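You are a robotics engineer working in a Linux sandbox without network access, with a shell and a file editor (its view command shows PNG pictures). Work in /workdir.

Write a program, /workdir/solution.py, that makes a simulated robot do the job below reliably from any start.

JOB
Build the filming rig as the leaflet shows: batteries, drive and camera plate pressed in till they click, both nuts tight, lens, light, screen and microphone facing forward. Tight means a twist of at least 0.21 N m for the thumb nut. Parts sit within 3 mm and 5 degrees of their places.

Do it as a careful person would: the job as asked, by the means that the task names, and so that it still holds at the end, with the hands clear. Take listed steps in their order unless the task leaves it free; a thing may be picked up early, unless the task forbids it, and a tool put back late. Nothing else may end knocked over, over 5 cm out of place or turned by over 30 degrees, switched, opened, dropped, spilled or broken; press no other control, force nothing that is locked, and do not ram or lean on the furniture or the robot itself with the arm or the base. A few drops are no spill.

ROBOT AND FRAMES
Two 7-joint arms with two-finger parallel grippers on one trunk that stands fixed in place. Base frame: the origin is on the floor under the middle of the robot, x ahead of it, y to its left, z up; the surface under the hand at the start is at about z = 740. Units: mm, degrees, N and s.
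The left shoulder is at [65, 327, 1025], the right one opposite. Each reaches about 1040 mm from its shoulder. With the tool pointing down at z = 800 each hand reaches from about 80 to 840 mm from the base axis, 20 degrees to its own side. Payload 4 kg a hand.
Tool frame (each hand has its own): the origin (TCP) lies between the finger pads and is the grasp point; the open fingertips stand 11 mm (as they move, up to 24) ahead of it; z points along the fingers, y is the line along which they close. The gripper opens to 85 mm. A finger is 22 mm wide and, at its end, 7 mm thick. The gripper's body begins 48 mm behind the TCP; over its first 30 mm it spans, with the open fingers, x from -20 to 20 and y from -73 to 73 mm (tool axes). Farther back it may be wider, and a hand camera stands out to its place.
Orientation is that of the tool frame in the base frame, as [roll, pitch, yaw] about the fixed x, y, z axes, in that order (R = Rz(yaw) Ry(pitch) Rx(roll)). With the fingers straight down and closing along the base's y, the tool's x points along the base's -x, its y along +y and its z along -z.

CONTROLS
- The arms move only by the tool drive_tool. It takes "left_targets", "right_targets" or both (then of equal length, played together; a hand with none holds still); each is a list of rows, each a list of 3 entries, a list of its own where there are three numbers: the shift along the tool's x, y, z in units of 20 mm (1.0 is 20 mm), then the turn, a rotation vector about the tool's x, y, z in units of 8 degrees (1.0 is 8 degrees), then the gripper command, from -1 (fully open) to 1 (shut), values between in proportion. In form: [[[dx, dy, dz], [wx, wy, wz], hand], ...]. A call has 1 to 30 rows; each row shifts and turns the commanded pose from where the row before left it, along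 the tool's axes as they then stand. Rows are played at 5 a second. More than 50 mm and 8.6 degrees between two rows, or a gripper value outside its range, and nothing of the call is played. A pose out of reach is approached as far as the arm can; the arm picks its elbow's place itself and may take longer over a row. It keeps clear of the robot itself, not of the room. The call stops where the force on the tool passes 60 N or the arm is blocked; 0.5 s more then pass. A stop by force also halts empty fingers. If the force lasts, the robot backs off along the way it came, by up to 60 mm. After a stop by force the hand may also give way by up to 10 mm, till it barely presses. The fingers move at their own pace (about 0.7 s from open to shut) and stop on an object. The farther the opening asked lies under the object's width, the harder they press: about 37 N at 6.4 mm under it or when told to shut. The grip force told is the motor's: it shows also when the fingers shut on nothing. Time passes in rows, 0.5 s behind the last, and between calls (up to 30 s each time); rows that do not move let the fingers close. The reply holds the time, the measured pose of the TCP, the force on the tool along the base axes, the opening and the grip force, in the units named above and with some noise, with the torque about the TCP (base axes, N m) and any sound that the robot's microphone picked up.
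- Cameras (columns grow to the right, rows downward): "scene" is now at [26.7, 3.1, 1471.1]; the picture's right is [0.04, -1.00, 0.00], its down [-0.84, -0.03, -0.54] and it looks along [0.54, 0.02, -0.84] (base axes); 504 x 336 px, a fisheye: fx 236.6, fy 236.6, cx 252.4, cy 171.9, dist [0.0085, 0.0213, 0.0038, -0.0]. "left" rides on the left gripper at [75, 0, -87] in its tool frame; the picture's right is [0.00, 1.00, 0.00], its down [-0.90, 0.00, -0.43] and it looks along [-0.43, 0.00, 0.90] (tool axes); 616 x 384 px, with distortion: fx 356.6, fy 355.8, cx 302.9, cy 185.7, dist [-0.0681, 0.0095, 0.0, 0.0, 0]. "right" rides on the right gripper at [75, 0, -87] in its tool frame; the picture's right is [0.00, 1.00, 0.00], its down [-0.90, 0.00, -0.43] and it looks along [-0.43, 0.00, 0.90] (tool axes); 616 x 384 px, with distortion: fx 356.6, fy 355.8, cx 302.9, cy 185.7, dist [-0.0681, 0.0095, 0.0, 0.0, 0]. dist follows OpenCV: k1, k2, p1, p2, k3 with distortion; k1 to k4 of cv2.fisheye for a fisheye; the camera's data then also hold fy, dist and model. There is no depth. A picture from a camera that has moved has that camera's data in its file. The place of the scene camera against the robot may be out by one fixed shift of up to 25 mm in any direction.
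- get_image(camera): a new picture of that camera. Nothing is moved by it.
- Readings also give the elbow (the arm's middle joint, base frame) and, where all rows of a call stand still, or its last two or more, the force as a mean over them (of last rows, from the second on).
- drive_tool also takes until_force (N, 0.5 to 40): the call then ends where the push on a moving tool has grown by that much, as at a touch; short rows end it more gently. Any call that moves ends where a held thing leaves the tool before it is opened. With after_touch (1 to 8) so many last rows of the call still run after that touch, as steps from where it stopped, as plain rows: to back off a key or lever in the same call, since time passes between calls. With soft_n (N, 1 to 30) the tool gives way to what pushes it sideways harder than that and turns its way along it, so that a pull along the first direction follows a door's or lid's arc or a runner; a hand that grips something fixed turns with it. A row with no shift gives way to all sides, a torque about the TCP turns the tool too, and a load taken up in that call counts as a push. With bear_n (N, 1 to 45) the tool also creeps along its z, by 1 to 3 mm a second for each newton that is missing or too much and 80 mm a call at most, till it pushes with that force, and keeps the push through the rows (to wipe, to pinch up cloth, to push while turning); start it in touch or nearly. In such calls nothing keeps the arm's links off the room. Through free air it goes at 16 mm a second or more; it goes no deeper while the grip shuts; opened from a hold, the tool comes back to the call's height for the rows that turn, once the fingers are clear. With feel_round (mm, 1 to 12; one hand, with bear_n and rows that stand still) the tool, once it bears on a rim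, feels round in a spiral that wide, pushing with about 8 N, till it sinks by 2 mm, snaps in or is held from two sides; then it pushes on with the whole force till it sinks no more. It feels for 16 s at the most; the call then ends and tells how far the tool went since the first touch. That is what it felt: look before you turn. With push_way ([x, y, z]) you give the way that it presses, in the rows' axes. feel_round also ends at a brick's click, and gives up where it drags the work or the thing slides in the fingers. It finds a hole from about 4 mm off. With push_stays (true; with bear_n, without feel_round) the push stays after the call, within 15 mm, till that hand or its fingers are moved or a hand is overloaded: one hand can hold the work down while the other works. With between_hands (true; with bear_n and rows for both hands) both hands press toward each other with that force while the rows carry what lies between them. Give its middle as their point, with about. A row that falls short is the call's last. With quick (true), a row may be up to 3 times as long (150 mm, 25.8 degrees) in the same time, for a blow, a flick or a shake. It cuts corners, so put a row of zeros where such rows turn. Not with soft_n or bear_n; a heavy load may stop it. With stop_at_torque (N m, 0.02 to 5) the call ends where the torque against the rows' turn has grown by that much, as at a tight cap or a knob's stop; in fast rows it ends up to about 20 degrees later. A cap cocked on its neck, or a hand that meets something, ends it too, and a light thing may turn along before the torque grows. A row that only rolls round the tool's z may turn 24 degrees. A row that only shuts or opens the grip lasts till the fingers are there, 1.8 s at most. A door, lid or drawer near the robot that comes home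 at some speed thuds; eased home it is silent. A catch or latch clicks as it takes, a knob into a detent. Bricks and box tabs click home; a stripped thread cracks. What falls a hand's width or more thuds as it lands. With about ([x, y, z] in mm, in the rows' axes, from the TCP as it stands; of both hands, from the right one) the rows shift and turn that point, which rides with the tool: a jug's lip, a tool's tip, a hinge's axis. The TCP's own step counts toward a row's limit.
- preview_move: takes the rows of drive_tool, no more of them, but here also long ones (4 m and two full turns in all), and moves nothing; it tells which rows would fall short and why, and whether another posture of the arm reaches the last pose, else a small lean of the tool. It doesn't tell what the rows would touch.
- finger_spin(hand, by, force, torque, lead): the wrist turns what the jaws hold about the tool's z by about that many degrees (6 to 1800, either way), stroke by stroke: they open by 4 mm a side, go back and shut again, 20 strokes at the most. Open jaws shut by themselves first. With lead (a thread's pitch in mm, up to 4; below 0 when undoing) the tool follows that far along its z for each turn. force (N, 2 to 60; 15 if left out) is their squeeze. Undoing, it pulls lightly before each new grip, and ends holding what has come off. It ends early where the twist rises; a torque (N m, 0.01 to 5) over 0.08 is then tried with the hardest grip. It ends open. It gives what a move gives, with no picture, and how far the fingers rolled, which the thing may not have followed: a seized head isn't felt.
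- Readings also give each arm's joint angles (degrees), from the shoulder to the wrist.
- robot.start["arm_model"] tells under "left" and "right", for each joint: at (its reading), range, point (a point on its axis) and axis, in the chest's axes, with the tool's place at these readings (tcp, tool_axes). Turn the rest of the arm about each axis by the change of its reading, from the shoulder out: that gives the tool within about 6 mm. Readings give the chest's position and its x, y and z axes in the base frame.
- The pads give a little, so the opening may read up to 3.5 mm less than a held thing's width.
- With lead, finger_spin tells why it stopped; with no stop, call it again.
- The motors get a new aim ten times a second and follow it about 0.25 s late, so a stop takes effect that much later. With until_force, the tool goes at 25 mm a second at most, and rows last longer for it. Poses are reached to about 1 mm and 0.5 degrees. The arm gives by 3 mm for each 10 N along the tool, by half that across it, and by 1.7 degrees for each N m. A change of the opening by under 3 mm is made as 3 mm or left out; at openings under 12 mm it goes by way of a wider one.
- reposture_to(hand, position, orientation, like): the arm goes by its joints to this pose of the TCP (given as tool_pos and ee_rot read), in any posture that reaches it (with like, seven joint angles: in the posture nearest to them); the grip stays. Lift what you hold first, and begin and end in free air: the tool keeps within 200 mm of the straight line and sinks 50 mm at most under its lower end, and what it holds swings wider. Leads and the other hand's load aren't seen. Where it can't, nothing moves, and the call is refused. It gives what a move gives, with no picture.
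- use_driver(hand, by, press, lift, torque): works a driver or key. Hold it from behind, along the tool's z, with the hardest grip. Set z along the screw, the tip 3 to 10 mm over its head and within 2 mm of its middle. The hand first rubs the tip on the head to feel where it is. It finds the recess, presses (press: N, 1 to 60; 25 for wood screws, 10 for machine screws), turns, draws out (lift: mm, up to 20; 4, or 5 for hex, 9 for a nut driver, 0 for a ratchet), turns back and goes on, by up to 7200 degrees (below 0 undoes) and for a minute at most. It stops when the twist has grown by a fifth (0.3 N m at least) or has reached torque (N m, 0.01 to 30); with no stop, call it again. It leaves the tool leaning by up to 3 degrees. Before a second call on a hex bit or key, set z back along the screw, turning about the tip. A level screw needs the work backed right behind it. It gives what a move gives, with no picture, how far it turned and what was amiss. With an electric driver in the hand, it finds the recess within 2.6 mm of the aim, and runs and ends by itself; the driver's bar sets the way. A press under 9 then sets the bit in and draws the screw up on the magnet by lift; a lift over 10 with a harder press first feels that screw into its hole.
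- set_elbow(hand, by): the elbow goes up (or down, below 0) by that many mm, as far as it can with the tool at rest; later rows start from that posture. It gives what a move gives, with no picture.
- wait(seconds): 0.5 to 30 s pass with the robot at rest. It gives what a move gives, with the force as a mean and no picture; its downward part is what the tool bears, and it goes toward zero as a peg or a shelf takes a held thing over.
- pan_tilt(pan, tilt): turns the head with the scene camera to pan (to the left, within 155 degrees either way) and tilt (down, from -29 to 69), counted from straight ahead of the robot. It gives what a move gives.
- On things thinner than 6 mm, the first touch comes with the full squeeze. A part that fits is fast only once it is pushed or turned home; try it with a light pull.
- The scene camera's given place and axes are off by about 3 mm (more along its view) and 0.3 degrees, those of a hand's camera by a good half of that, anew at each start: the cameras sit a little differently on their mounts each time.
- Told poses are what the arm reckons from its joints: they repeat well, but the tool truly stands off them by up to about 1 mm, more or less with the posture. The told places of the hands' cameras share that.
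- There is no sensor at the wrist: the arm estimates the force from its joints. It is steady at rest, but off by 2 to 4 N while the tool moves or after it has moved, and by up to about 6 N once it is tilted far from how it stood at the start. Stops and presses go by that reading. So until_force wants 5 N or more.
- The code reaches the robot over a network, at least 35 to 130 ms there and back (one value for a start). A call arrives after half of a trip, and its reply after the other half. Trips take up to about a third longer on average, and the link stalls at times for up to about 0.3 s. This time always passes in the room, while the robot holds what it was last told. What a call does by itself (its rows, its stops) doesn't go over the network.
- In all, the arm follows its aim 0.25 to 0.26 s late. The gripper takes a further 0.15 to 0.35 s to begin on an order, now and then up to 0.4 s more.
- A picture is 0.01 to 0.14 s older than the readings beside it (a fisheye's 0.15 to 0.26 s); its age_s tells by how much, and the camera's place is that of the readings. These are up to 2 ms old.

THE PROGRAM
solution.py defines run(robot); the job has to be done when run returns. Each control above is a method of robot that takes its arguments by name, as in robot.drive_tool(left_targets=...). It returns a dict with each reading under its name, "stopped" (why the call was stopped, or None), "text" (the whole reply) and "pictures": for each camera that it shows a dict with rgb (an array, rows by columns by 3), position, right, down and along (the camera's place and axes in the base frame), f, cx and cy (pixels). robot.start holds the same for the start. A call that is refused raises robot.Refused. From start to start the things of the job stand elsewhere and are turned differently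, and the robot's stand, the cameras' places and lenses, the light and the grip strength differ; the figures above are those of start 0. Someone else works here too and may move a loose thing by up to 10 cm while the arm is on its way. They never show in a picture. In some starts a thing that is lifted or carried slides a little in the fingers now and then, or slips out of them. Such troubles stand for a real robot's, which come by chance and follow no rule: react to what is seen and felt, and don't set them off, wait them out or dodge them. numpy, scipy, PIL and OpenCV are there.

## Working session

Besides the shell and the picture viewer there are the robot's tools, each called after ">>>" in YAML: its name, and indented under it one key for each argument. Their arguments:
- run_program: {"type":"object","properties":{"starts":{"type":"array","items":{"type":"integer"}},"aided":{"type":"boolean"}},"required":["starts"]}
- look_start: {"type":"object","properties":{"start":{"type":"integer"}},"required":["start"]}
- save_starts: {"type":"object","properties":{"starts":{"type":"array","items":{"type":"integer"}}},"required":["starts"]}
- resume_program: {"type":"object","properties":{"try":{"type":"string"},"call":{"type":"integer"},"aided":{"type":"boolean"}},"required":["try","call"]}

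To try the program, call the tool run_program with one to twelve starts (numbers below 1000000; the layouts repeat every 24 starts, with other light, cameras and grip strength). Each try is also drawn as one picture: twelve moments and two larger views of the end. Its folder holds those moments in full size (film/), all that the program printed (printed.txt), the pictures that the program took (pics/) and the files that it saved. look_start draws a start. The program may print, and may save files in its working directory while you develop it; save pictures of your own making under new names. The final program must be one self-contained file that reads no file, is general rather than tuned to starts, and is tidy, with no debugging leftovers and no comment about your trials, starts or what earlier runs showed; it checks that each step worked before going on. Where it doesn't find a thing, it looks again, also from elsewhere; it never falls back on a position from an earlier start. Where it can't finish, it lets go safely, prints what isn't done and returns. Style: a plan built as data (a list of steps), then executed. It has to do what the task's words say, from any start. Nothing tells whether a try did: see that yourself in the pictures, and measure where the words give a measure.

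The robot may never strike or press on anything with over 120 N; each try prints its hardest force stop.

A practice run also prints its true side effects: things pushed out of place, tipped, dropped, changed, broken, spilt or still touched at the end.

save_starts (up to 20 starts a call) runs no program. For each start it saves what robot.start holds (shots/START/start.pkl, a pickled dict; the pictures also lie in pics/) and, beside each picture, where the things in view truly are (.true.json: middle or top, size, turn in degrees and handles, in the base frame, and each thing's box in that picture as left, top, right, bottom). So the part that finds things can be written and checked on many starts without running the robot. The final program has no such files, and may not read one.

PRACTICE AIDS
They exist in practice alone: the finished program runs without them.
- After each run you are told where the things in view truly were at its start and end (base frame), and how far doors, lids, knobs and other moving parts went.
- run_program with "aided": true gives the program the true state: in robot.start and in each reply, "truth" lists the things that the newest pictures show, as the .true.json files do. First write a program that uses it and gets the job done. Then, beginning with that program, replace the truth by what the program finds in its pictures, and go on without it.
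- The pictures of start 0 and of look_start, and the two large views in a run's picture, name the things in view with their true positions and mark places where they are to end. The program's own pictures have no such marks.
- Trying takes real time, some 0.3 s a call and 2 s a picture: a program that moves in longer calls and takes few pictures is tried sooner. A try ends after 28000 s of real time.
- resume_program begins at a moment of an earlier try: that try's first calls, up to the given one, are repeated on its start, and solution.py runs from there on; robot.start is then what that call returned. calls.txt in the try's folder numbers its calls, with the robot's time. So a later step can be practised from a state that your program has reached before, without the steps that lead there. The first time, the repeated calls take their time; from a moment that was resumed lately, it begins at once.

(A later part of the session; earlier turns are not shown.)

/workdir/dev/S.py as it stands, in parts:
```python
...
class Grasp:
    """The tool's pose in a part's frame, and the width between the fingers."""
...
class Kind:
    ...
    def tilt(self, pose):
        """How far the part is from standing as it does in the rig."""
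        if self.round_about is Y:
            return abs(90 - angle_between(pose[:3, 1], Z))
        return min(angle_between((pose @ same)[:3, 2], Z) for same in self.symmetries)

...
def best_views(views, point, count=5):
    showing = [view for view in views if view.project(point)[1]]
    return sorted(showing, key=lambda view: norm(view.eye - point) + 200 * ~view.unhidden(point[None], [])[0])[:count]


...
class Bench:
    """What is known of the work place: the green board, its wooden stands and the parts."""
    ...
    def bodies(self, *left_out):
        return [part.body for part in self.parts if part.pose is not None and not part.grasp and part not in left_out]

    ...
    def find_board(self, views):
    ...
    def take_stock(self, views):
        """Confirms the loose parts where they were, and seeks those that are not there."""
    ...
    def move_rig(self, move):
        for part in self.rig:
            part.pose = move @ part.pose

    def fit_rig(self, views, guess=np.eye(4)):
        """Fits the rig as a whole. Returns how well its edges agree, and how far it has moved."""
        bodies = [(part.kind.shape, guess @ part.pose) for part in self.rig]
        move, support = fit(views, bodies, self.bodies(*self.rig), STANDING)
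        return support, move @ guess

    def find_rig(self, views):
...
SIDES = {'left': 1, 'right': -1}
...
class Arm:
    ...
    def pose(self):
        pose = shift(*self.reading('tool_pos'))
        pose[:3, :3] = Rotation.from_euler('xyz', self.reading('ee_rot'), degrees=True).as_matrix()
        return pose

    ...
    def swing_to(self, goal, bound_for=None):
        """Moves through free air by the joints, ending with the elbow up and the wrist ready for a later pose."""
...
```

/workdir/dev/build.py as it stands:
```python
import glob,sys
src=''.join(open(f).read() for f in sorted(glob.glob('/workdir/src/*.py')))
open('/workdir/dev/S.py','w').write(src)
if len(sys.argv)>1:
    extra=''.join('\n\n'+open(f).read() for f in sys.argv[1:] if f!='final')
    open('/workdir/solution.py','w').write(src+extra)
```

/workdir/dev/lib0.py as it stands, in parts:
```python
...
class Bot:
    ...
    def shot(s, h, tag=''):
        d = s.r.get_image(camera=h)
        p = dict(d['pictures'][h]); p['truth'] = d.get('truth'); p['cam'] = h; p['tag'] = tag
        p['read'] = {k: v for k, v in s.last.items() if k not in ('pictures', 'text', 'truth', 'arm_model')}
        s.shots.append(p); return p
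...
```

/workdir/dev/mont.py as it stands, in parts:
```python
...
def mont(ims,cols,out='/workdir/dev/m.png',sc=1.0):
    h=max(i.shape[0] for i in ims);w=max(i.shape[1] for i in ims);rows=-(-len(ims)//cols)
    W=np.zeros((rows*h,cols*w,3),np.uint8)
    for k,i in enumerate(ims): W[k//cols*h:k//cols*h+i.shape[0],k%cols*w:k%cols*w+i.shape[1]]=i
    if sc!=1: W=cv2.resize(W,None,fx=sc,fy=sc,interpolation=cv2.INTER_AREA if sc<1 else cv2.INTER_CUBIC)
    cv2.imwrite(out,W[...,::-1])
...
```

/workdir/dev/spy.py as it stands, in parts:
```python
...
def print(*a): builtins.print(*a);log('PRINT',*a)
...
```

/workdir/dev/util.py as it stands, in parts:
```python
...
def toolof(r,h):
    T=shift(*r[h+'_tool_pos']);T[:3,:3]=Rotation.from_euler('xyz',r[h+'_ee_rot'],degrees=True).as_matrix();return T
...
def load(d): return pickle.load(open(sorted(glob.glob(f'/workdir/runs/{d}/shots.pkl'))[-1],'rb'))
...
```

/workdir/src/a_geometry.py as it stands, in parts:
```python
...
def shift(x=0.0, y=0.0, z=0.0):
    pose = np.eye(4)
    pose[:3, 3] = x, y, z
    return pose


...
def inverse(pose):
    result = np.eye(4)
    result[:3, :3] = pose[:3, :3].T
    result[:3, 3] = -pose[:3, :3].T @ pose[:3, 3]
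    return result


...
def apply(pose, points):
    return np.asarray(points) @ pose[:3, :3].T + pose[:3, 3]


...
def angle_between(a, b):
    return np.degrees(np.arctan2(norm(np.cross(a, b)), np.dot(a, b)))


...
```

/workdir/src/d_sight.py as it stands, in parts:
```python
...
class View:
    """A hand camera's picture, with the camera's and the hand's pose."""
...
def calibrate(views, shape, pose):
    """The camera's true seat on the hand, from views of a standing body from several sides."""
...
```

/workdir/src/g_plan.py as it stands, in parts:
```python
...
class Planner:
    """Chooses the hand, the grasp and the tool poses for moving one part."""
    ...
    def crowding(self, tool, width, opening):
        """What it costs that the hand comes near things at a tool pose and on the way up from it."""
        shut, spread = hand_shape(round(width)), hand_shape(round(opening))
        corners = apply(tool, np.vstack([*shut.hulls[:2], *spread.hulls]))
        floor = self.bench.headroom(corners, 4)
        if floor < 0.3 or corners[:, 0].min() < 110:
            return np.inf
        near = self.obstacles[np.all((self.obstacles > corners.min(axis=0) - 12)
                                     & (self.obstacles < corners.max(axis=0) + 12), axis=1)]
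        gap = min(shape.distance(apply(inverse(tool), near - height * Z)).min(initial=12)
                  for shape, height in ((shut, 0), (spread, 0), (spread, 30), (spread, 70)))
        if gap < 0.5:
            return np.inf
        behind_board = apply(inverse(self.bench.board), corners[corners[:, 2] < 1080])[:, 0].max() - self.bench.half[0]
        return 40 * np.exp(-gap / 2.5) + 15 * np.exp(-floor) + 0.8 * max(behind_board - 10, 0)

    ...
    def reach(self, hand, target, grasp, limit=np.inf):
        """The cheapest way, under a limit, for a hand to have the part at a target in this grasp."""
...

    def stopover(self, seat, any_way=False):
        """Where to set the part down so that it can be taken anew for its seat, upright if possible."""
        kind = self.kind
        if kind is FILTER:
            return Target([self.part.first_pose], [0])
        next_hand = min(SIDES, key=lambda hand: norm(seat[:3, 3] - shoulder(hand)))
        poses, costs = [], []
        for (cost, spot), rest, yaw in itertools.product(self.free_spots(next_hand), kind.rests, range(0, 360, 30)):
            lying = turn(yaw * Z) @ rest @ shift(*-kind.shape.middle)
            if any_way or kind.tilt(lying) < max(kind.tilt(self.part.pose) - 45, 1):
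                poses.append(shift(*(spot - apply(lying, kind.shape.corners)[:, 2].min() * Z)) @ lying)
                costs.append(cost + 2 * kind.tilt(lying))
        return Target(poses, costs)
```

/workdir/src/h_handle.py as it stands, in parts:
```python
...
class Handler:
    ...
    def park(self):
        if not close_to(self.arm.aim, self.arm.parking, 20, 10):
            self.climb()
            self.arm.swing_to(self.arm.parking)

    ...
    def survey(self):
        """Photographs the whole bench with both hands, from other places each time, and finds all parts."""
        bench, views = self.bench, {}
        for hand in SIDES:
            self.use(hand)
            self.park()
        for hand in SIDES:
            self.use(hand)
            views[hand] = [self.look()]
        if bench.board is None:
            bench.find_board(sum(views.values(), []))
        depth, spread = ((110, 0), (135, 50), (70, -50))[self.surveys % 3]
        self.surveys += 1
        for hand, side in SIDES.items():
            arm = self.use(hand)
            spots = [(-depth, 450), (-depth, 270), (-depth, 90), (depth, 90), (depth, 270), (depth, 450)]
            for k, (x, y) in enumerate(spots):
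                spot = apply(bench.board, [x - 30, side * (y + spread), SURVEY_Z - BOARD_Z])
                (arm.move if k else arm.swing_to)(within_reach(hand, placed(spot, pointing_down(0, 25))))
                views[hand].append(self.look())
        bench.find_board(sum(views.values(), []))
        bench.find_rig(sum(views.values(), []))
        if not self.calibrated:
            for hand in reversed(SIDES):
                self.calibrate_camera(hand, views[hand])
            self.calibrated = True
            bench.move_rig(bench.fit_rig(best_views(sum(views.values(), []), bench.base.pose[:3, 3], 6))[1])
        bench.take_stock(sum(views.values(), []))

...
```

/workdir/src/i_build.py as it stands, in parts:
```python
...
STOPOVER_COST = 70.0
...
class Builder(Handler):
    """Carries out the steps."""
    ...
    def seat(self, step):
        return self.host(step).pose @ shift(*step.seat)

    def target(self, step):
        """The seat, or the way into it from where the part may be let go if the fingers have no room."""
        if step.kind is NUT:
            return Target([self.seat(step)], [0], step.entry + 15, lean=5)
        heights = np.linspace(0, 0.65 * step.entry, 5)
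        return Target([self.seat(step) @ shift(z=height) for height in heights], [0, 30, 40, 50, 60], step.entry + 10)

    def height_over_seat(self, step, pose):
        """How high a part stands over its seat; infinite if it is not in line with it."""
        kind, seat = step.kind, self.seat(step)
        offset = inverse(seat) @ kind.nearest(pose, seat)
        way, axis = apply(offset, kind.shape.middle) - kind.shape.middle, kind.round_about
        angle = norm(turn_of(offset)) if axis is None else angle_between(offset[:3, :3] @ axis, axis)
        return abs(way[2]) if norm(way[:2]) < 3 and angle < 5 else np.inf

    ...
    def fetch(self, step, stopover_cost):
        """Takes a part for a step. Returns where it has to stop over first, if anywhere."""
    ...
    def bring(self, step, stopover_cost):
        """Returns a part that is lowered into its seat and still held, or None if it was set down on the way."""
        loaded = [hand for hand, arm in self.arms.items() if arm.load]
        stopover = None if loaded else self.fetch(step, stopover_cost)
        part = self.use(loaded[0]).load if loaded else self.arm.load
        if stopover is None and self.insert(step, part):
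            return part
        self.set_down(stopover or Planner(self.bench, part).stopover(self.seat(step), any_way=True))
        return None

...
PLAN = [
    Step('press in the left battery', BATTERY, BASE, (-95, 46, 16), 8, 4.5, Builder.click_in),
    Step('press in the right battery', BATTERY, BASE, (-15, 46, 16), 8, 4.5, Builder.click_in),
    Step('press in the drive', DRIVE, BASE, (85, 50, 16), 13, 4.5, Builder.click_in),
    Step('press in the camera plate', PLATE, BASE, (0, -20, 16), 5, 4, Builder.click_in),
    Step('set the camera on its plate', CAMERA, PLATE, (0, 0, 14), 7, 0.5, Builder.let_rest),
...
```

```bash
cd /workdir && for s in 31 34; do grep -v shot runs/009_start$s/log.txt | sed 's/array//g; s/  */ /g' | cut -d' ' -f3-; done; cut -c1-190 runs/009_start34/text.txt | grep -v look | sed 's/  */ /g' | head -30
```

```text
board [478. 14. 748.] 0.0 [166. 438.]
board [478.9 14. 748. ] -0.3 [169. 438.9]
seek base 0.43 (([438. , 10.9, 814.2]), 0) err [3. 0.9 0.2] yaw -0.4 tilt 0.0/0 4s
rig 0.39 [438. 10.8 747.8] -90.45 err [3. 0.8 0.1] yaw -0.5 tilt 0.0/0
rig 0.39 [438. 10.8 747.8] -90.45 err [3. 0.8 0.1] yaw -0.5 tilt 0.0/0
rig 0.17 [437.9 10.3 747.7] 89.5 err [2.9 0.3 0. ] yaw 179.5 tilt 0.0/0
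mount right [-1.6 -1.1 -3.9] [-0.1, 0.15, -0.46]
mount left [-0.3 3.2 1. ] [-0.22, 0.13, -0.17]
rig 0.57 [436.5 11. 747.8] -89.97 err [1.5 1. 0.1] yaw 0.0 tilt 0.0/0
seek drive 0.49 (([587.5, -79.2, 777.4]), 0) err [ 2.5 0.8 -0.6] yaw -0.6 tilt 0.0/0 1s
seek filter 0.41 (([536.1, 401.9, 779. ]), 0) err [1.1 1.9 0. ] yaw 0.0 tilt 0.0/0 1s
seek wooden grip 0.36 (([554.5, 317.6, 798. ]), 0) err [1.5 1.6 0. ] yaw 0.0 tilt 0.0/0 1s
seek wooden grip 0.4 (([ 584.5, -162.4, 798. ]), 0) err [1.5 0.6 0. ] yaw 0.0 tilt 0.0/0 1s
seek camera plate 0.47 (([308.7, 117.8, 758.2]), 0) err [1.7 0.8 0.2] yaw -0.1 tilt 0.0/0 1s
seek cradle 0.56 (([ 381.3, -194.2, 770.5]), 0) err [1.3 0.8 0.5] yaw -0.2 tilt 0.0/0 1s
seek thumb nut 0.6 (([ 408.2, -318.9, 754.5]), 0) err [ 1.2 1.1 -0.5] yaw 0.0 tilt 0.0/0 1s
seek thumb nut 0.49 (([329.4, 181.2, 754.6]), 0) err [ 1.4 1.2 -0.4] yaw 0.0 tilt 0.0/0 1s
seek camera 0.52 (([399.7, 434.7, 783.8]), 0) err [ 1.7 1.7 -0.2] yaw -0.2 tilt 0.0/0 5s
seek top bar 0.56 (([ 455.8, -425.2, 760.8]), 10) err [1.8 1.8 0.8] yaw -0.0 tilt 10.4/11 5s
seek battery 0.45 (([557. , 159.7, 760.6]), 0) err [ 2. 1.7 -0.4] yaw 0.6 tilt 0.0/0 2s
seek battery 0.48 (([599.1, -32.8, 760.7]), 0) err [ 2.1 1.2 -0.3] yaw 0.0 tilt 0.0/0 2s
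seek microphone 0.51 (([ 412.2, -243.8, 760.6]), 0) err [ 1.2 1.2 -0.4] yaw 0.3 tilt 0.0/1 2s
seek light 0.36 (([ 686.2, -307.5, 752.1]), 86) err [ 2.2 0.5 -0.9] yaw 0.7 tilt 86.5/90 5s
seek receiver 0.56 (([466.7, 304.8, 775.9]), 0) err [ 1.7 1.8 -0.1] yaw 0.6 tilt 0.0/0 4s
END 171 cpu 40
board [423.3 -49.7 748. ] 0.9 [167.3 439. ]
board [423.3 -51.3 748. ] 0.6 [168.8 438.1]
seek base 0.48 (([385.4, -51.6, 814.1]), 0) err [1.4 0.4 0.1] yaw -0.2 tilt 0.0/0 4s
rig 0.46 [382.1 -51.4 748. ] -89.32 err [-1.9 0.6 0.3] yaw -0.3 tilt 0.0/0
rig 0.46 [382.1 -51.4 748. ] -89.32 err [-1.9 0.6 0.3] yaw -0.3 tilt 0.0/0
rig 0.18 [382.9 -51.4 747.8] 91.14 err [-1.1 0.6 0.1] yaw -179.9 tilt 0.0/0
mount right [-0.5 -0.6 0.5] [0.02, 0.13, 0.09]
mount left [-1.7 2. -1.2] [-0.11, 0.04, 0.05]
rig 0.46 [382.8 -51.5 747.5] -89.23 err [-1.2 0.5 -0.2] yaw -0.2 tilt 0.0/0
seek drive 0.46 (([ 534.4, -140.3, 777.5]), 0) err [-0.6 -0.3 -0.5] yaw -0.7 tilt 0.0/0 1s
seek filter 0.37 (([476.8, 339.9, 779.1]), 0) err [-2.2 -0.1 0.1] yaw -0.3 tilt 0.0/0 1s
seek wooden grip 0.34 (([571.1, 34.3, 797.9]), 0) err [ 0.1 0.3 -0.1] yaw 0.0 tilt 0.0/0 1s
seek wooden grip 0.21 (([ 662.8, -241.1, 755.8]), 89) err [-0.2 -0.1 -1.2] yaw 0.0 tilt 88.5/90 1s
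seek camera plate 0.56 (([285.3, 209.5, 759.5]), 1) err [-0.7 0.5 1.5] yaw 0.4 tilt 1.1/0 1s
seek cradle 0.53 (([ 354.8, -302.1, 772. ]), 0) err [-1.2 -0.1 2. ] yaw 0.5 tilt 0.2/0 1s
seek thumb nut 0.5 (([368.5, 252.7, 756.2]), 2) err [-1.5 0.7 1.2] yaw 0.0 tilt 1.7/0 1s
seek thumb nut 0.45 (([ 403.2, -249.1, 754.5]), 0) err [-0.8 -1.1 -0.5] yaw 0.0 tilt 0.0/0 1s
seek camera 0.44 (([294.9, 354.5, 783.8]), 0) err [-1.1 0.5 -0.2] yaw -0.2 tilt 0.0/0 5s
seek top bar 0.61 (([ 409.6, -477.7, 763.6]), 6) err [-1.4 0.3 1.6] yaw 0.2 tilt 6.1/6 5s
seek battery 0.47 (([571.1, 157.6, 760.7]), 0) err [-0.9 0.6 -0.3] yaw 0.4 tilt 0.0/0 2s
seek battery 0.43 (([559.2, -88.5, 760.6]), 0) err [ 0.2 -0.5 -0.4] yaw 0.2 tilt 0.0/0 2s
seek microphone 0.48 (([ 396.9, -351.3, 767.2]), 0) err [-1.1 -0.3 1.2] yaw -0.5 tilt 0.3/0 2s
seek light 0.35 (([ 493.9, -249.6, 784.1]), 0) err [-0.1 -0.6 0.1] yaw 0.5 tilt 0.0/0 6s
seek receiver 0.52 (([482.7, -26.8, 775.9]), 0) err [-0.3 0.2 -0.1] yaw 0.3 tilt 0.0/0 4s
END 175 cpu 41
1 10.1 survey>park>swing_to l repost [ 380. 519.8 1200. ] [-180. -0.1 90. ] F [-1. -0.2 1.3] w 85.2 [-29 8 1 68 0 102 -58] 7
2 20.9 survey>park>swing_to r repost [ 379.8 -520.3 1199.7] [179.8 0. -89.9] F [-1.5 -0.6 1.3] w 85.2 [-27 9 3 68 0 102 -58] 7
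7 28.4 survey>swing_to l repost [ 276.4 398.2 1095.1] [179.8 -25.2 0.2] F [-0.3 -1.2 3. ] w 85.2 [-39 -29 0 122 -16 67 43] 4
10 30.9 survey l drive_ left_targets=5 [ 278.9 217.6 1094.6] [179.9 -25.2 0.2] F [ 0.5 -0.8 1.7] w 85.2 [-44 -43 -31 119 -28 74 17] 1
13 33.9 survey l drive_ left_targets=5 [ 282.1 38.1 1095. ] [-179.6 -24.9 0. ] F [ 1.4 -0.7 1.5] w 85.2 [-46 -43 -62 101 -31 75 -15] 1
16 36.4 survey l drive_ left_targets=6 [ 501.7 42.2 1094.5] [-179.7 -24.6 0. ] F [ 0.2 -1.2 1. ] w 85.2 [-92 -36 -93 82 -34 69 -5] 1
19 39.5 survey l drive_ left_targets=5 [ 499.5 220.6 1095. ] [-179.9 -24.8 0. ] F [ 0.3 -1. 2.8] w 85.2 [-94 -22 -86 98 -27 59 13] 2
22 42.7 survey l drive_ left_targets=5 [ 495.6 402.6 1094.7] [179.9 -24.8 0.1] F [ 0. -2. 2.1] w 85.2 [-123 -10 -95 100 -25 58 35] 1
25 48.9 survey>use>park>swing_to l repost [ 380.1 519.9 1199.6] [179.8 0. 89.7] F [-0.8 -0.3 0.9] w 85.2 [-32 8 -2 68 0 102 -59] 4
26 55.9 survey>swing_to r repost [ 290.2 -502.2 1095.5] [180. -24.8 -0.2] F [-2.1 0. -0.6] w 85.2 [-55 -15 3 115 -21 68 64] 5
29 58.4 survey r drive_ right_targets=5 [ 287. -322. 1094.1] [179.9 -24.8 -0.2] F [0.1 0.4 0.6] w 85.2 [-56 -36 -18 122 -27 74 42] 1
32 60.9 survey r drive_ right_targets=5 [ 284.6 -141.5 1094.1] [179.8 -24.9 -0.2] F [-0.7 0. 0.5] w 85.2 [-49 -47 -42 113 -35 79 9] 1
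35 63.4 survey r drive_ right_targets=6 [ 505. -138.9 1094. ] [179.9 -24.6 -0.2] F [-1.1 -0.2 0.2] w 85.2 [-94 -34 -84 92 -38 67 10] 1
38 66.5 survey r drive_ right_targets=5 [ 508. -317.4 1094.7] [179.9 -24.8 -0.2] F [-1. -0.4 -0.3] w 85.2 [-108 -20 -84 99 -32 60 30] 1
41 69.8 survey r drive_ right_targets=5 [ 509.8 -498.2 1094.7] [-179.8 -25. -0.1] F [-2.2 0.4 0.2] w 85.2 [-154 -19 -103 93 -40 67 58] 1
44 84.7 survey>calibrate_camera>swing_to r repost [361.8 -91.5 937.9] [-179.9 0. -81.7] F [ 1. -0.6 0.2] w 85.2 [ 38 17 0 107 0 55 -119] 10
47 92.2 survey>calibrate_camera>swing_to r repost [362. -91. 938.3] [179.8 0.1 38.3] F [-1.4 0.1 -1. ] w 85.2 [ 36 17 -2 107 1 55 -1] 5
50 99.8 survey>calibrate_camera>swing_to r repost [362.1 -91.2 938.2] [179.9 0.1 158.3] F [-0.4 0.1 0.4] w 85.2 [ 36 17 -2 107 0 55 119] 5
53 102.0 survey>calibrate_camera>use>park>climb r drive_ right_targets=3 [362.2 -91.2 958.1] [179.9 0.1 158.3] F [ 0.5 -0.2 0. ] w 85.2 [ 36 15 -2 105 0 58 119] 1
54 111.7 survey>calibrate_camera>use>park>swing_to r repost [ 380. -520. 1200.2] [180. 0. -89.9] F [-0.2 0.7 1.6] w 85.2 [-29 8 1 68 0 102 -58] 7
55 121.5 survey>calibrate_camera>swing_to l repost [361.6 -11.1 937.8] [ 179.9 0.1 -168.4] F [0.6 0.2 2.3] w 85.2 [ 49 25 0 94 0 60 120] 7
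58 129.1 survey>calibrate_camera>swing_to l repost [362.2 -11.2 938.3] [179.8 0. -48.7] F [-0.4 -0.9 1.3] w 85.2 [47 25 0 93 0 60 0] 4
61 136.6 survey>calibrate_camera>swing_to l repost [361.8 -11.1 938. ] [179.8 0.1 71.5] F [-0.4 1.1 1.7] w 85.2 [ 49 25 0 94 0 59 -119] 4
64 168.1 stand_clear>recover l drive_ left_targets=1 [361.8 -11.1 937.9] [179.9 0.1 71.5] F [-0.4 1. 1.8] w 85.2 [ 48 25 0 94 0 59 -119] 21
65 169.3 stand_clear>recover>climb l drive_ left_targets=3 [361.9 -11.1 958.3] [179.8 0.1 71.5] F [0.7 0. 1.7] w 85.2 [ 49 24 1 92 0 63 -119] 1
66 173.5 stand_clear>park>swing_to l repost [ 379.7 520.2 1200.3] [-179.9 0.1 90.1] F [0.1 0.3 1.8] w 85.2 [-28 8 2 68 0 102 -58] 4
67 174.2 stand_clear>recover l drive_ left_targets=1 [ 379.8 520.1 1200.4] [-179.9 0. 90.1] F [0.1 0.4 1.9] w 85.2 [-28 8 2 68 0 102 -58] 1
68 174.9 stand_clear>recover r drive_ right_targets=1 [ 380.1 -520.1 1200. ] [180. 0. -89.9] F [-0.7 0. -0.4] w 85.2 [-29 8 1 68 0 102 -58] 1
```

View /workdir/runs/009_start31/film.png

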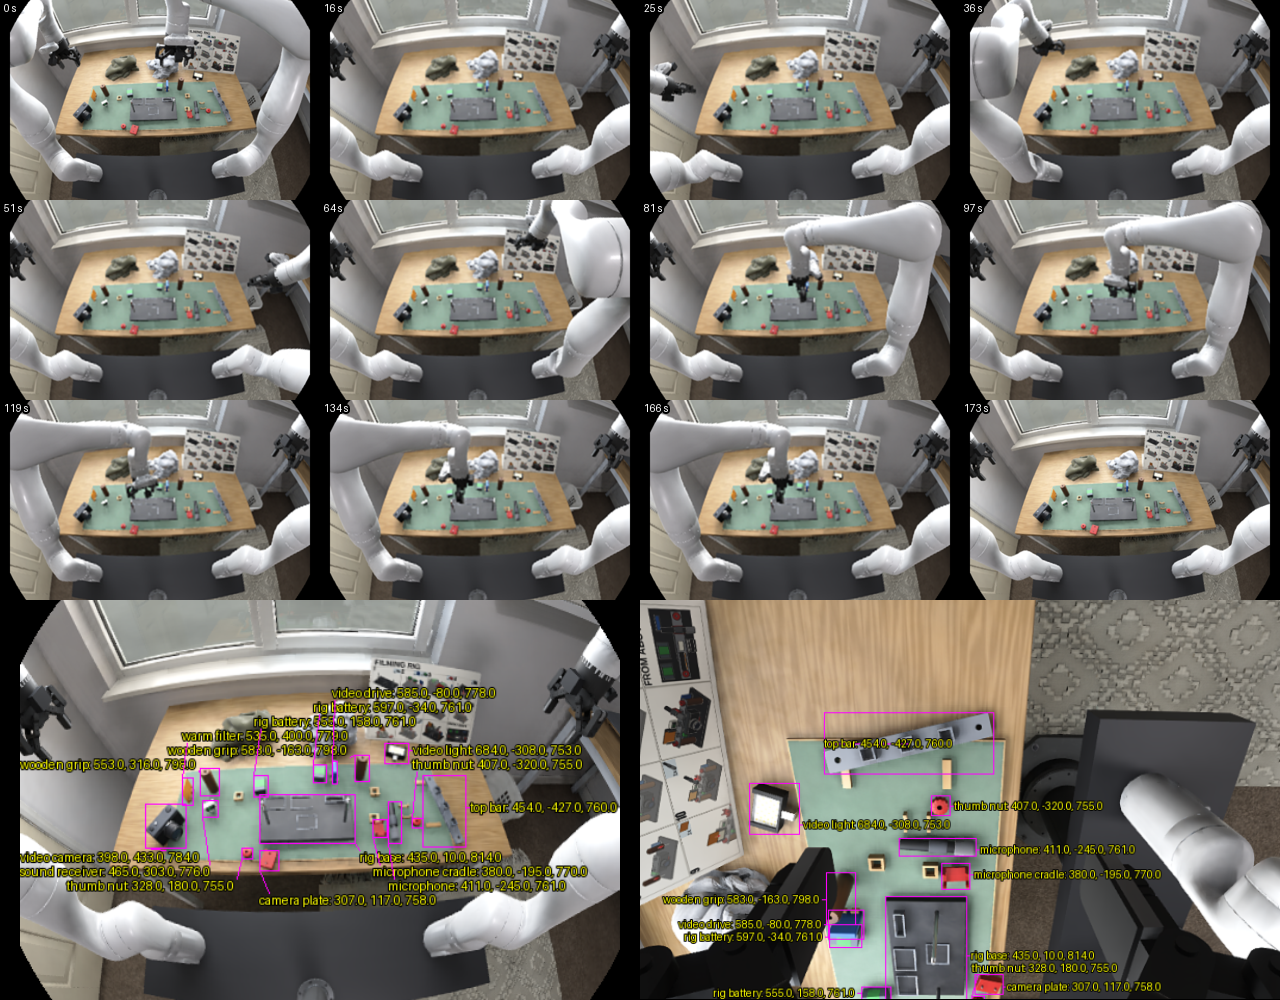

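```bash
cd /workdir && python3 - <<'E'
s=open('/workdir/src/g_plan.py').read()
s=s.replace("def stopover(self, seat, any_way=False):","def stopover(self, seat):")
s=s.replace('''            if any_way or kind.tilt(lying) < max(kind.tilt(self.part.pose) - 45, 1):
                poses.append(shift(*(spot - apply(lying, kind.shape.corners)[:, 2].min() * Z)) @ lying)
                costs.append(cost + 2 * kind.tilt(lying))
''','''            poses.append(shift(*(spot - apply(lying, kind.shape.corners)[:, 2].min() * Z)) @ lying)
            costs.append(cost + 2 * kind.tilt(lying))
''')
s=s.replace("0.8 * max(behind_board - 10, 0)","(max(behind_board, 0) / 9) ** 2")
open('/workdir/src/g_plan.py','w').write(s)
s=open('/workdir/src/i_build.py').read()
s=s.replace(", any_way=True","")
open('/workdir/src/i_build.py','w').write(s)
s=open('/workdir/src/h_handle.py').read()
s=s.replace("for k, (x, y) in enumerate(spots):","for x, y in spots:").replace("(arm.move if k else arm.swing_to)(","arm.swing_to(")
open('/workdir/src/h_handle.py','w').write(s)
E
cat >> dev/util.py <<'E'
def loadk(d):
    f=open(sorted(glob.glob(f'/workdir/runs/{d}/shots.pk'))[-1],'rb');L=[]
    while 1:
        try: L.append(pickle.load(f))
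        except EOFError: return L
def view(s,mount=None):
    h=s['cam'];v=View(s,toolof(s['read'],h),s['read'][h+'_grip_width'],s['mount'] if mount is None else mount[h]);v.shot=s;return v
def bench(s):
    b=Bench(*s['board']);b.stands=np.zeros((0,3))
    for p,(n,P,r,g) in zip(b.parts,s['parts']): p.pose=p.first_pose=P;p.in_rig=r;p.grasp=g and Grasp(*g)
    return b
def resurvey(S):
    V=[view(s) for s in S if 'survey' in s['where']][:20];b=Bench();b.find_board(V);b.find_rig(V)
    for h in SIDES: calibrate([v for v in V if v.shot['cam']==h],*b.base.body)
    b.move_rig(b.fit_rig(best_views(V,b.base.pose[:3,3],6))[1]);b.take_stock(V);return b,V
def lean(T): return None if T is None else round(angle_between(T[:3,2],-Z))
def dry(b):
    B=Builder.__new__(Builder);B.bench=b;got=[];B.take=got.append
    for st in PLAN:
        for k in range(4):
            t0=time.time()
            try: so=B.fetch(st,STOPOVER_COST*(1+3*k))
            except Setback as e: print('FAIL',e);return
            t=got[-1];r=Planner(b,t.part).reach(t.hand,so or B.target(st),t.grasp);P=r.tool@inverse(t.grasp.tool)
            if so or t.cost>45: print('  ',st.kind.name,t.hand[0],'cost',round(t.cost),'w',t.grasp.width,'g',t.grasp.cost,'pick',lean(t.pick.tool),round(t.pick.cost),'place',lean(r.tool),round(r.cost),('STOP',P[:3,3].round(),round(st.kind.tilt(P))) if so else round(B.height_over_seat(st,P)),f'{time.time()-t0:.0f}s')
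            t.part.pose=P
            if not so: t.part.pose=B.seat(st);t.part.in_rig=True;break
E
python3 dev/build.py dev/spy.py; cat > dev/t.py <<'E'
from util import *
for k in (31,34):
    b,V=resurvey(loadk(f'*_start{k}'));print(k,len(b.stands));dry(b)
    im=np.zeros((400,1000,3),np.uint8)
    for p in b.stands: cv2.circle(im,(int(500-p[1]+b.board[1,3]),int(200-p[0]+b.board[0,3])),2,(255,int((p[2]-748)*15),0),-1)
    for sh,P in b.bodies():
        for p in apply(P,sh.corners): cv2.circle(im,(int(500-p[1]+b.board[1,3]),int(200-p[0]+b.board[0,3])),1,(155,155,255),-1)
mont([im],1)
E
export OMP_NUM_THREADS=1; python3 dev/t.py
```

```text
31 998
   light r cost 419 w 72 g 31 pick 19 125 place 15 194 ('STOP', array([371., 229., 757.]), 90) 0s
   light r cost 491 w 72 g 23 pick 0 1 place 0 187 ('STOP', array([425., 260., 757.]), 90) 0s
   light r cost 701 w 72 g 23 pick 0 1 place 0 187 ('STOP', array([425., 260., 757.]), 90) 0s
   light r cost 911 w 72 g 23 pick 0 1 place 0 187 ('STOP', array([425., 260., 757.]), 90) 0sTraceback (most recent call last):
  File "/workdir/dev/S.py", line 1467, in <genexpr>
    best, stopover = cheapest(planner.transfer(self.target(step)) for planner in planners), None
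                                               ~~~~~~~~~~~^^^^^^
  File "/workdir/dev/S.py", line 1425, in target
    return Target([self.seat(step) @ shift(z=height) for height in heights], [0, 30, 40, 50, 60], step.entry + 10)
                   ~~~~~~~~~^^^^^^
  File "/workdir/dev/S.py", line 1418, in seat
    return self.host(step).pose @ shift(*step.seat)
           ~~~~~~~~~^^^^^^
  File "/workdir/dev/S.py", line 1415, in host
    return next(part for part in self.bench.rig if part.kind is step.host)
StopIteration

The above exception was the direct cause of the following exception:

Traceback (most recent call last):
  File "/workdir/dev/t.py", line 3, in <module>
    b,V=resurvey(loadk(f'*_start{k}'));print(k,len(b.stands));dry(b)
                                                              ~~~^^^
  File "/workdir/dev/util.py", line 51, in dry
    try: so=B.fetch(st,STOPOVER_COST*(1+3*k))
            ~~~~~~~^^^^^^^^^^^^^^^^^^^^^^^^^^
  File "/workdir/dev/S.py", line 1467, in fetch
    best, stopover = cheapest(planner.transfer(self.target(step)) for planner in planners), None
                     ~~~~~~~~^^^^^^^^^^^^^^^^^^^^^^^^^^^^^^^^^^^^^^^^^^^^^^^^^^^^^^^^^^^^^
  File "/workdir/dev/S.py", line 1107, in cheapest
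    return min(options, key=lambda option: option.cost)
RuntimeError: generator raised StopIteration
```

View /workdir/dev/m.png

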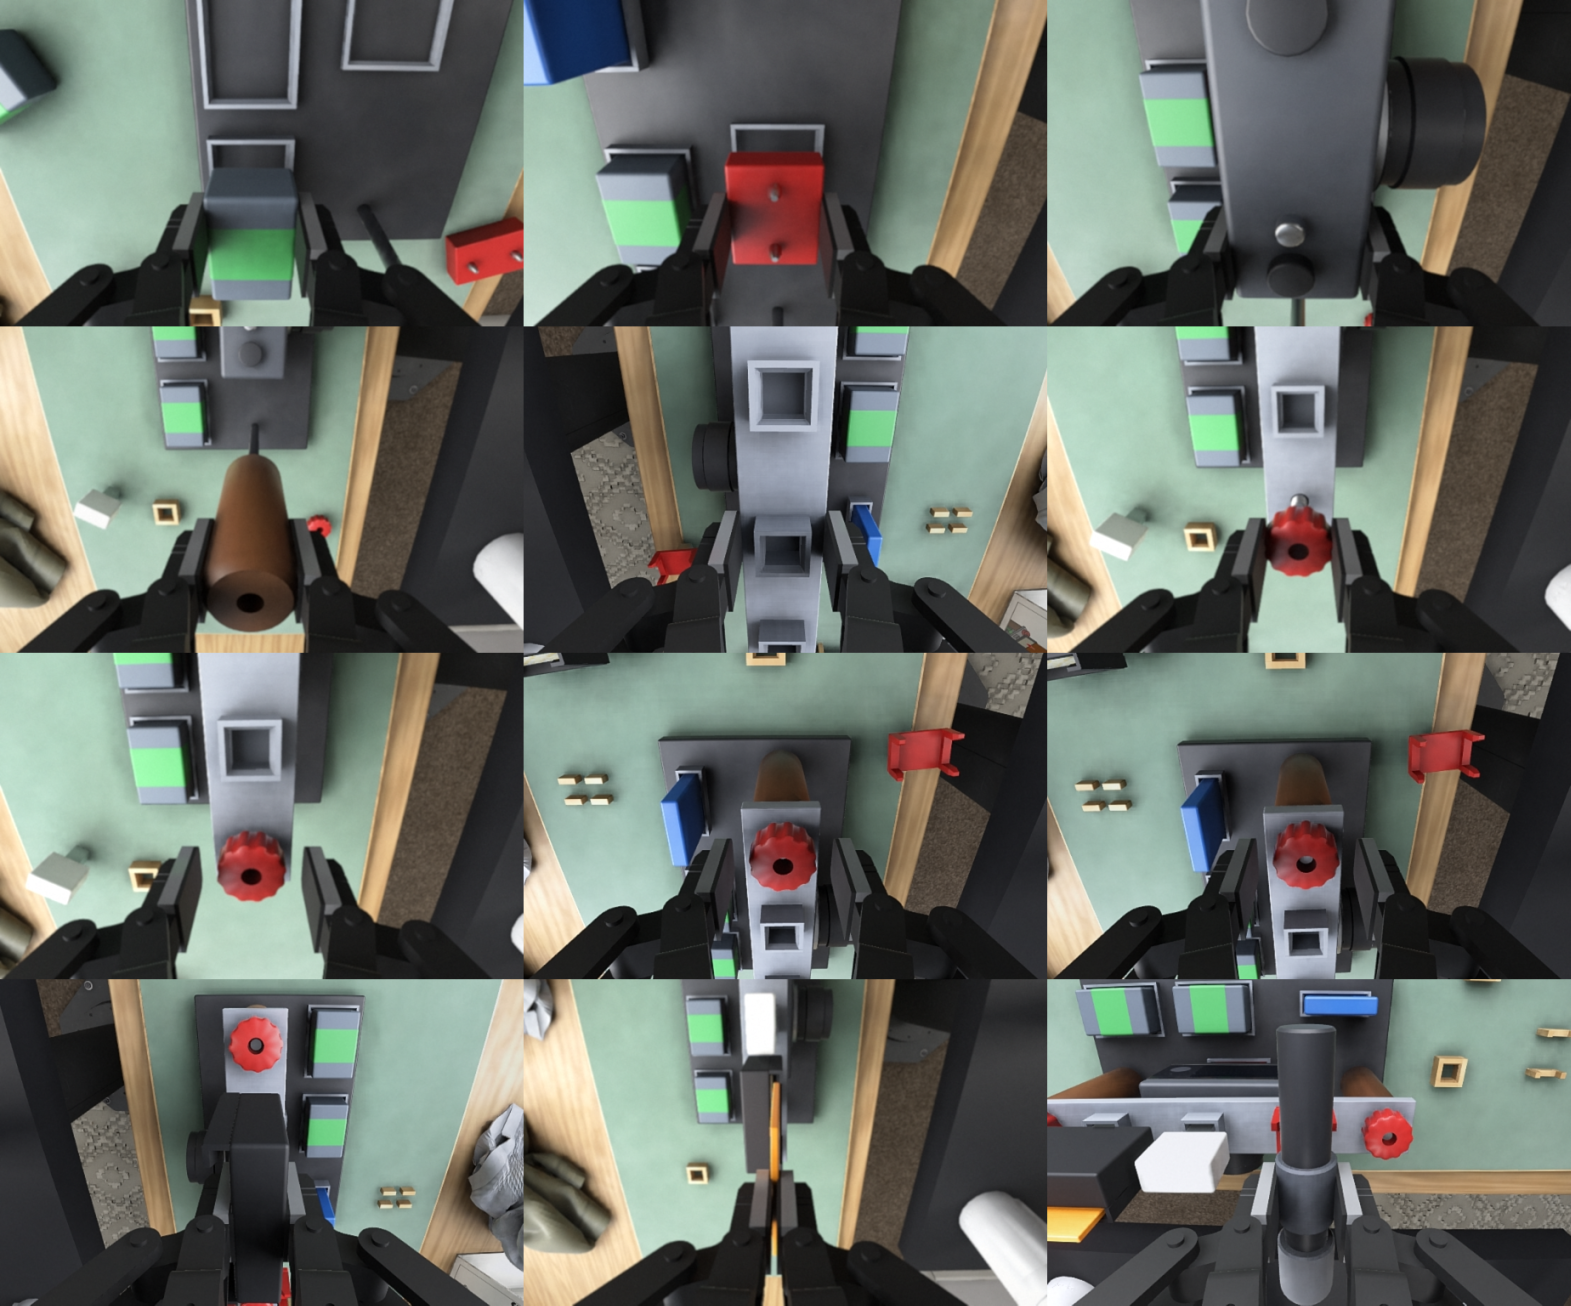

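```bash
cd /workdir && ls -la . src dev runs && wc -l src/*
```

```text
.:
total 120
drwxr-xr-x  8 agent agent  4096 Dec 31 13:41 .
drwxr-xr-x 22 root  root   4096 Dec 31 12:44 ..
drwxr-xr-x  2 agent agent  4096 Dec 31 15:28 dev
drwxr-xr-x  2 agent agent  4096 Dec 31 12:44 pics
drwxr-xr-x 16 agent agent  4096 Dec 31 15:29 runs
drwxr-xr-x 26 agent agent  4096 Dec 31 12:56 shots
-rw-r--r--  1 agent agent 84902 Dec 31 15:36 solution.py
drwxr-xr-x  2 agent agent  4096 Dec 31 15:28 src
drwxr-xr-x  3 agent agent  4096 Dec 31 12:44 start0

dev:
total 3908
drwxr-xr-x 2 agent agent    4096 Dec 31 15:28 .
drwxr-xr-x 8 agent agent    4096 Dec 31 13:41 ..
-rw-r--r-- 1 agent agent   79706 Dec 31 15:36 S.py
-rw-r--r-- 1 agent agent     284 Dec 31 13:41 build.py
-rw-r--r-- 1 agent agent    5863 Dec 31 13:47 dims.py
-rw-r--r-- 1 agent agent    4264 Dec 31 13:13 lib0.py
-rw-r--r-- 1 agent agent 2710027 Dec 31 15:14 m.png
-rw-r--r-- 1 agent agent 1137612 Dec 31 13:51 m2.png
-rw-r--r-- 1 agent agent     657 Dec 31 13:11 mont.py
-rw-r--r-- 1 agent agent      82 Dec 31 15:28 only_survey.py
-rw-r--r-- 1 agent agent    5194 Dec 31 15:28 spy.py
-rw-r--r-- 1 agent agent     440 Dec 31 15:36 t.py
-rw-r--r-- 1 agent agent    1075 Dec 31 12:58 tab.py
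-rw-r--r-- 1 agent agent    1806 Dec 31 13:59 tfind.py
-rw-r--r-- 1 agent agent    3534 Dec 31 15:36 util.py
-rw-r--r-- 1 agent agent    5285 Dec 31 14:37 x1.py

runs:
total 64
drwxr-xr-x 16 agent agent 4096 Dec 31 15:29 .
drwxr-xr-x  8 agent agent 4096 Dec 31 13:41 ..
drwxr-xr-x  3 agent agent 4096 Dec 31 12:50 002_start1
drwxr-xr-x  4 agent agent 4096 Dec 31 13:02 004_start0
drwxr-xr-x  4 agent agent 4096 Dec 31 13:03 005_start0
drwxr-xr-x  4 agent agent 4096 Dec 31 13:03 005_start1
drwxr-xr-x  4 agent agent 4096 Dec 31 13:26 006_start0
drwxr-xr-x  4 agent agent 4096 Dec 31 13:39 007_start24
drwxr-xr-x  4 agent agent 4096 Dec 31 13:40 007_start25
drwxr-xr-x  4 agent agent 4096 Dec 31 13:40 007_start26
drwxr-xr-x  4 agent agent 4096 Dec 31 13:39 007_start27
drwxr-xr-x  4 agent agent 4096 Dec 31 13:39 007_start28
drwxr-xr-x  4 agent agent 4096 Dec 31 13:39 007_start29
drwxr-xr-x  4 agent agent 4096 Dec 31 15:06 008_start0
drwxr-xr-x  4 agent agent 4096 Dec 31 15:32 009_start31
drwxr-xr-x  4 agent agent 4096 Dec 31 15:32 009_start34

src:
total 108
drwxr-xr-x 2 agent agent  4096 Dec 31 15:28 .
drwxr-xr-x 8 agent agent  4096 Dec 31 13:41 ..
-rw-r--r-- 1 agent agent  2611 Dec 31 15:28 a_geometry.py
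-rw-r--r-- 1 agent agent  8977 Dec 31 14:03 b_shapes.py
-rw-r--r-- 1 agent agent  8904 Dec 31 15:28 c_parts.py
-rw-r--r-- 1 agent agent 12818 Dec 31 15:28 d_sight.py
-rw-r--r-- 1 agent agent 10696 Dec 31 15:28 e_find.py
-rw-r--r-- 1 agent agent  6556 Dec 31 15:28 f_motion.py
-rw-r--r-- 1 agent agent  6563 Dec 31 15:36 g_plan.py
-rw-r--r-- 1 agent agent  8737 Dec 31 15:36 h_handle.py
-rw-r--r-- 1 agent agent 13844 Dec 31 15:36 i_build.py
  100 src/a_geometry.py
  181 src/b_shapes.py
  210 src/c_parts.py
  234 src/d_sight.py
  197 src/e_find.py
  147 src/f_motion.py
  133 src/g_plan.py
  183 src/h_handle.py
  293 src/i_build.py
 1678 total
```

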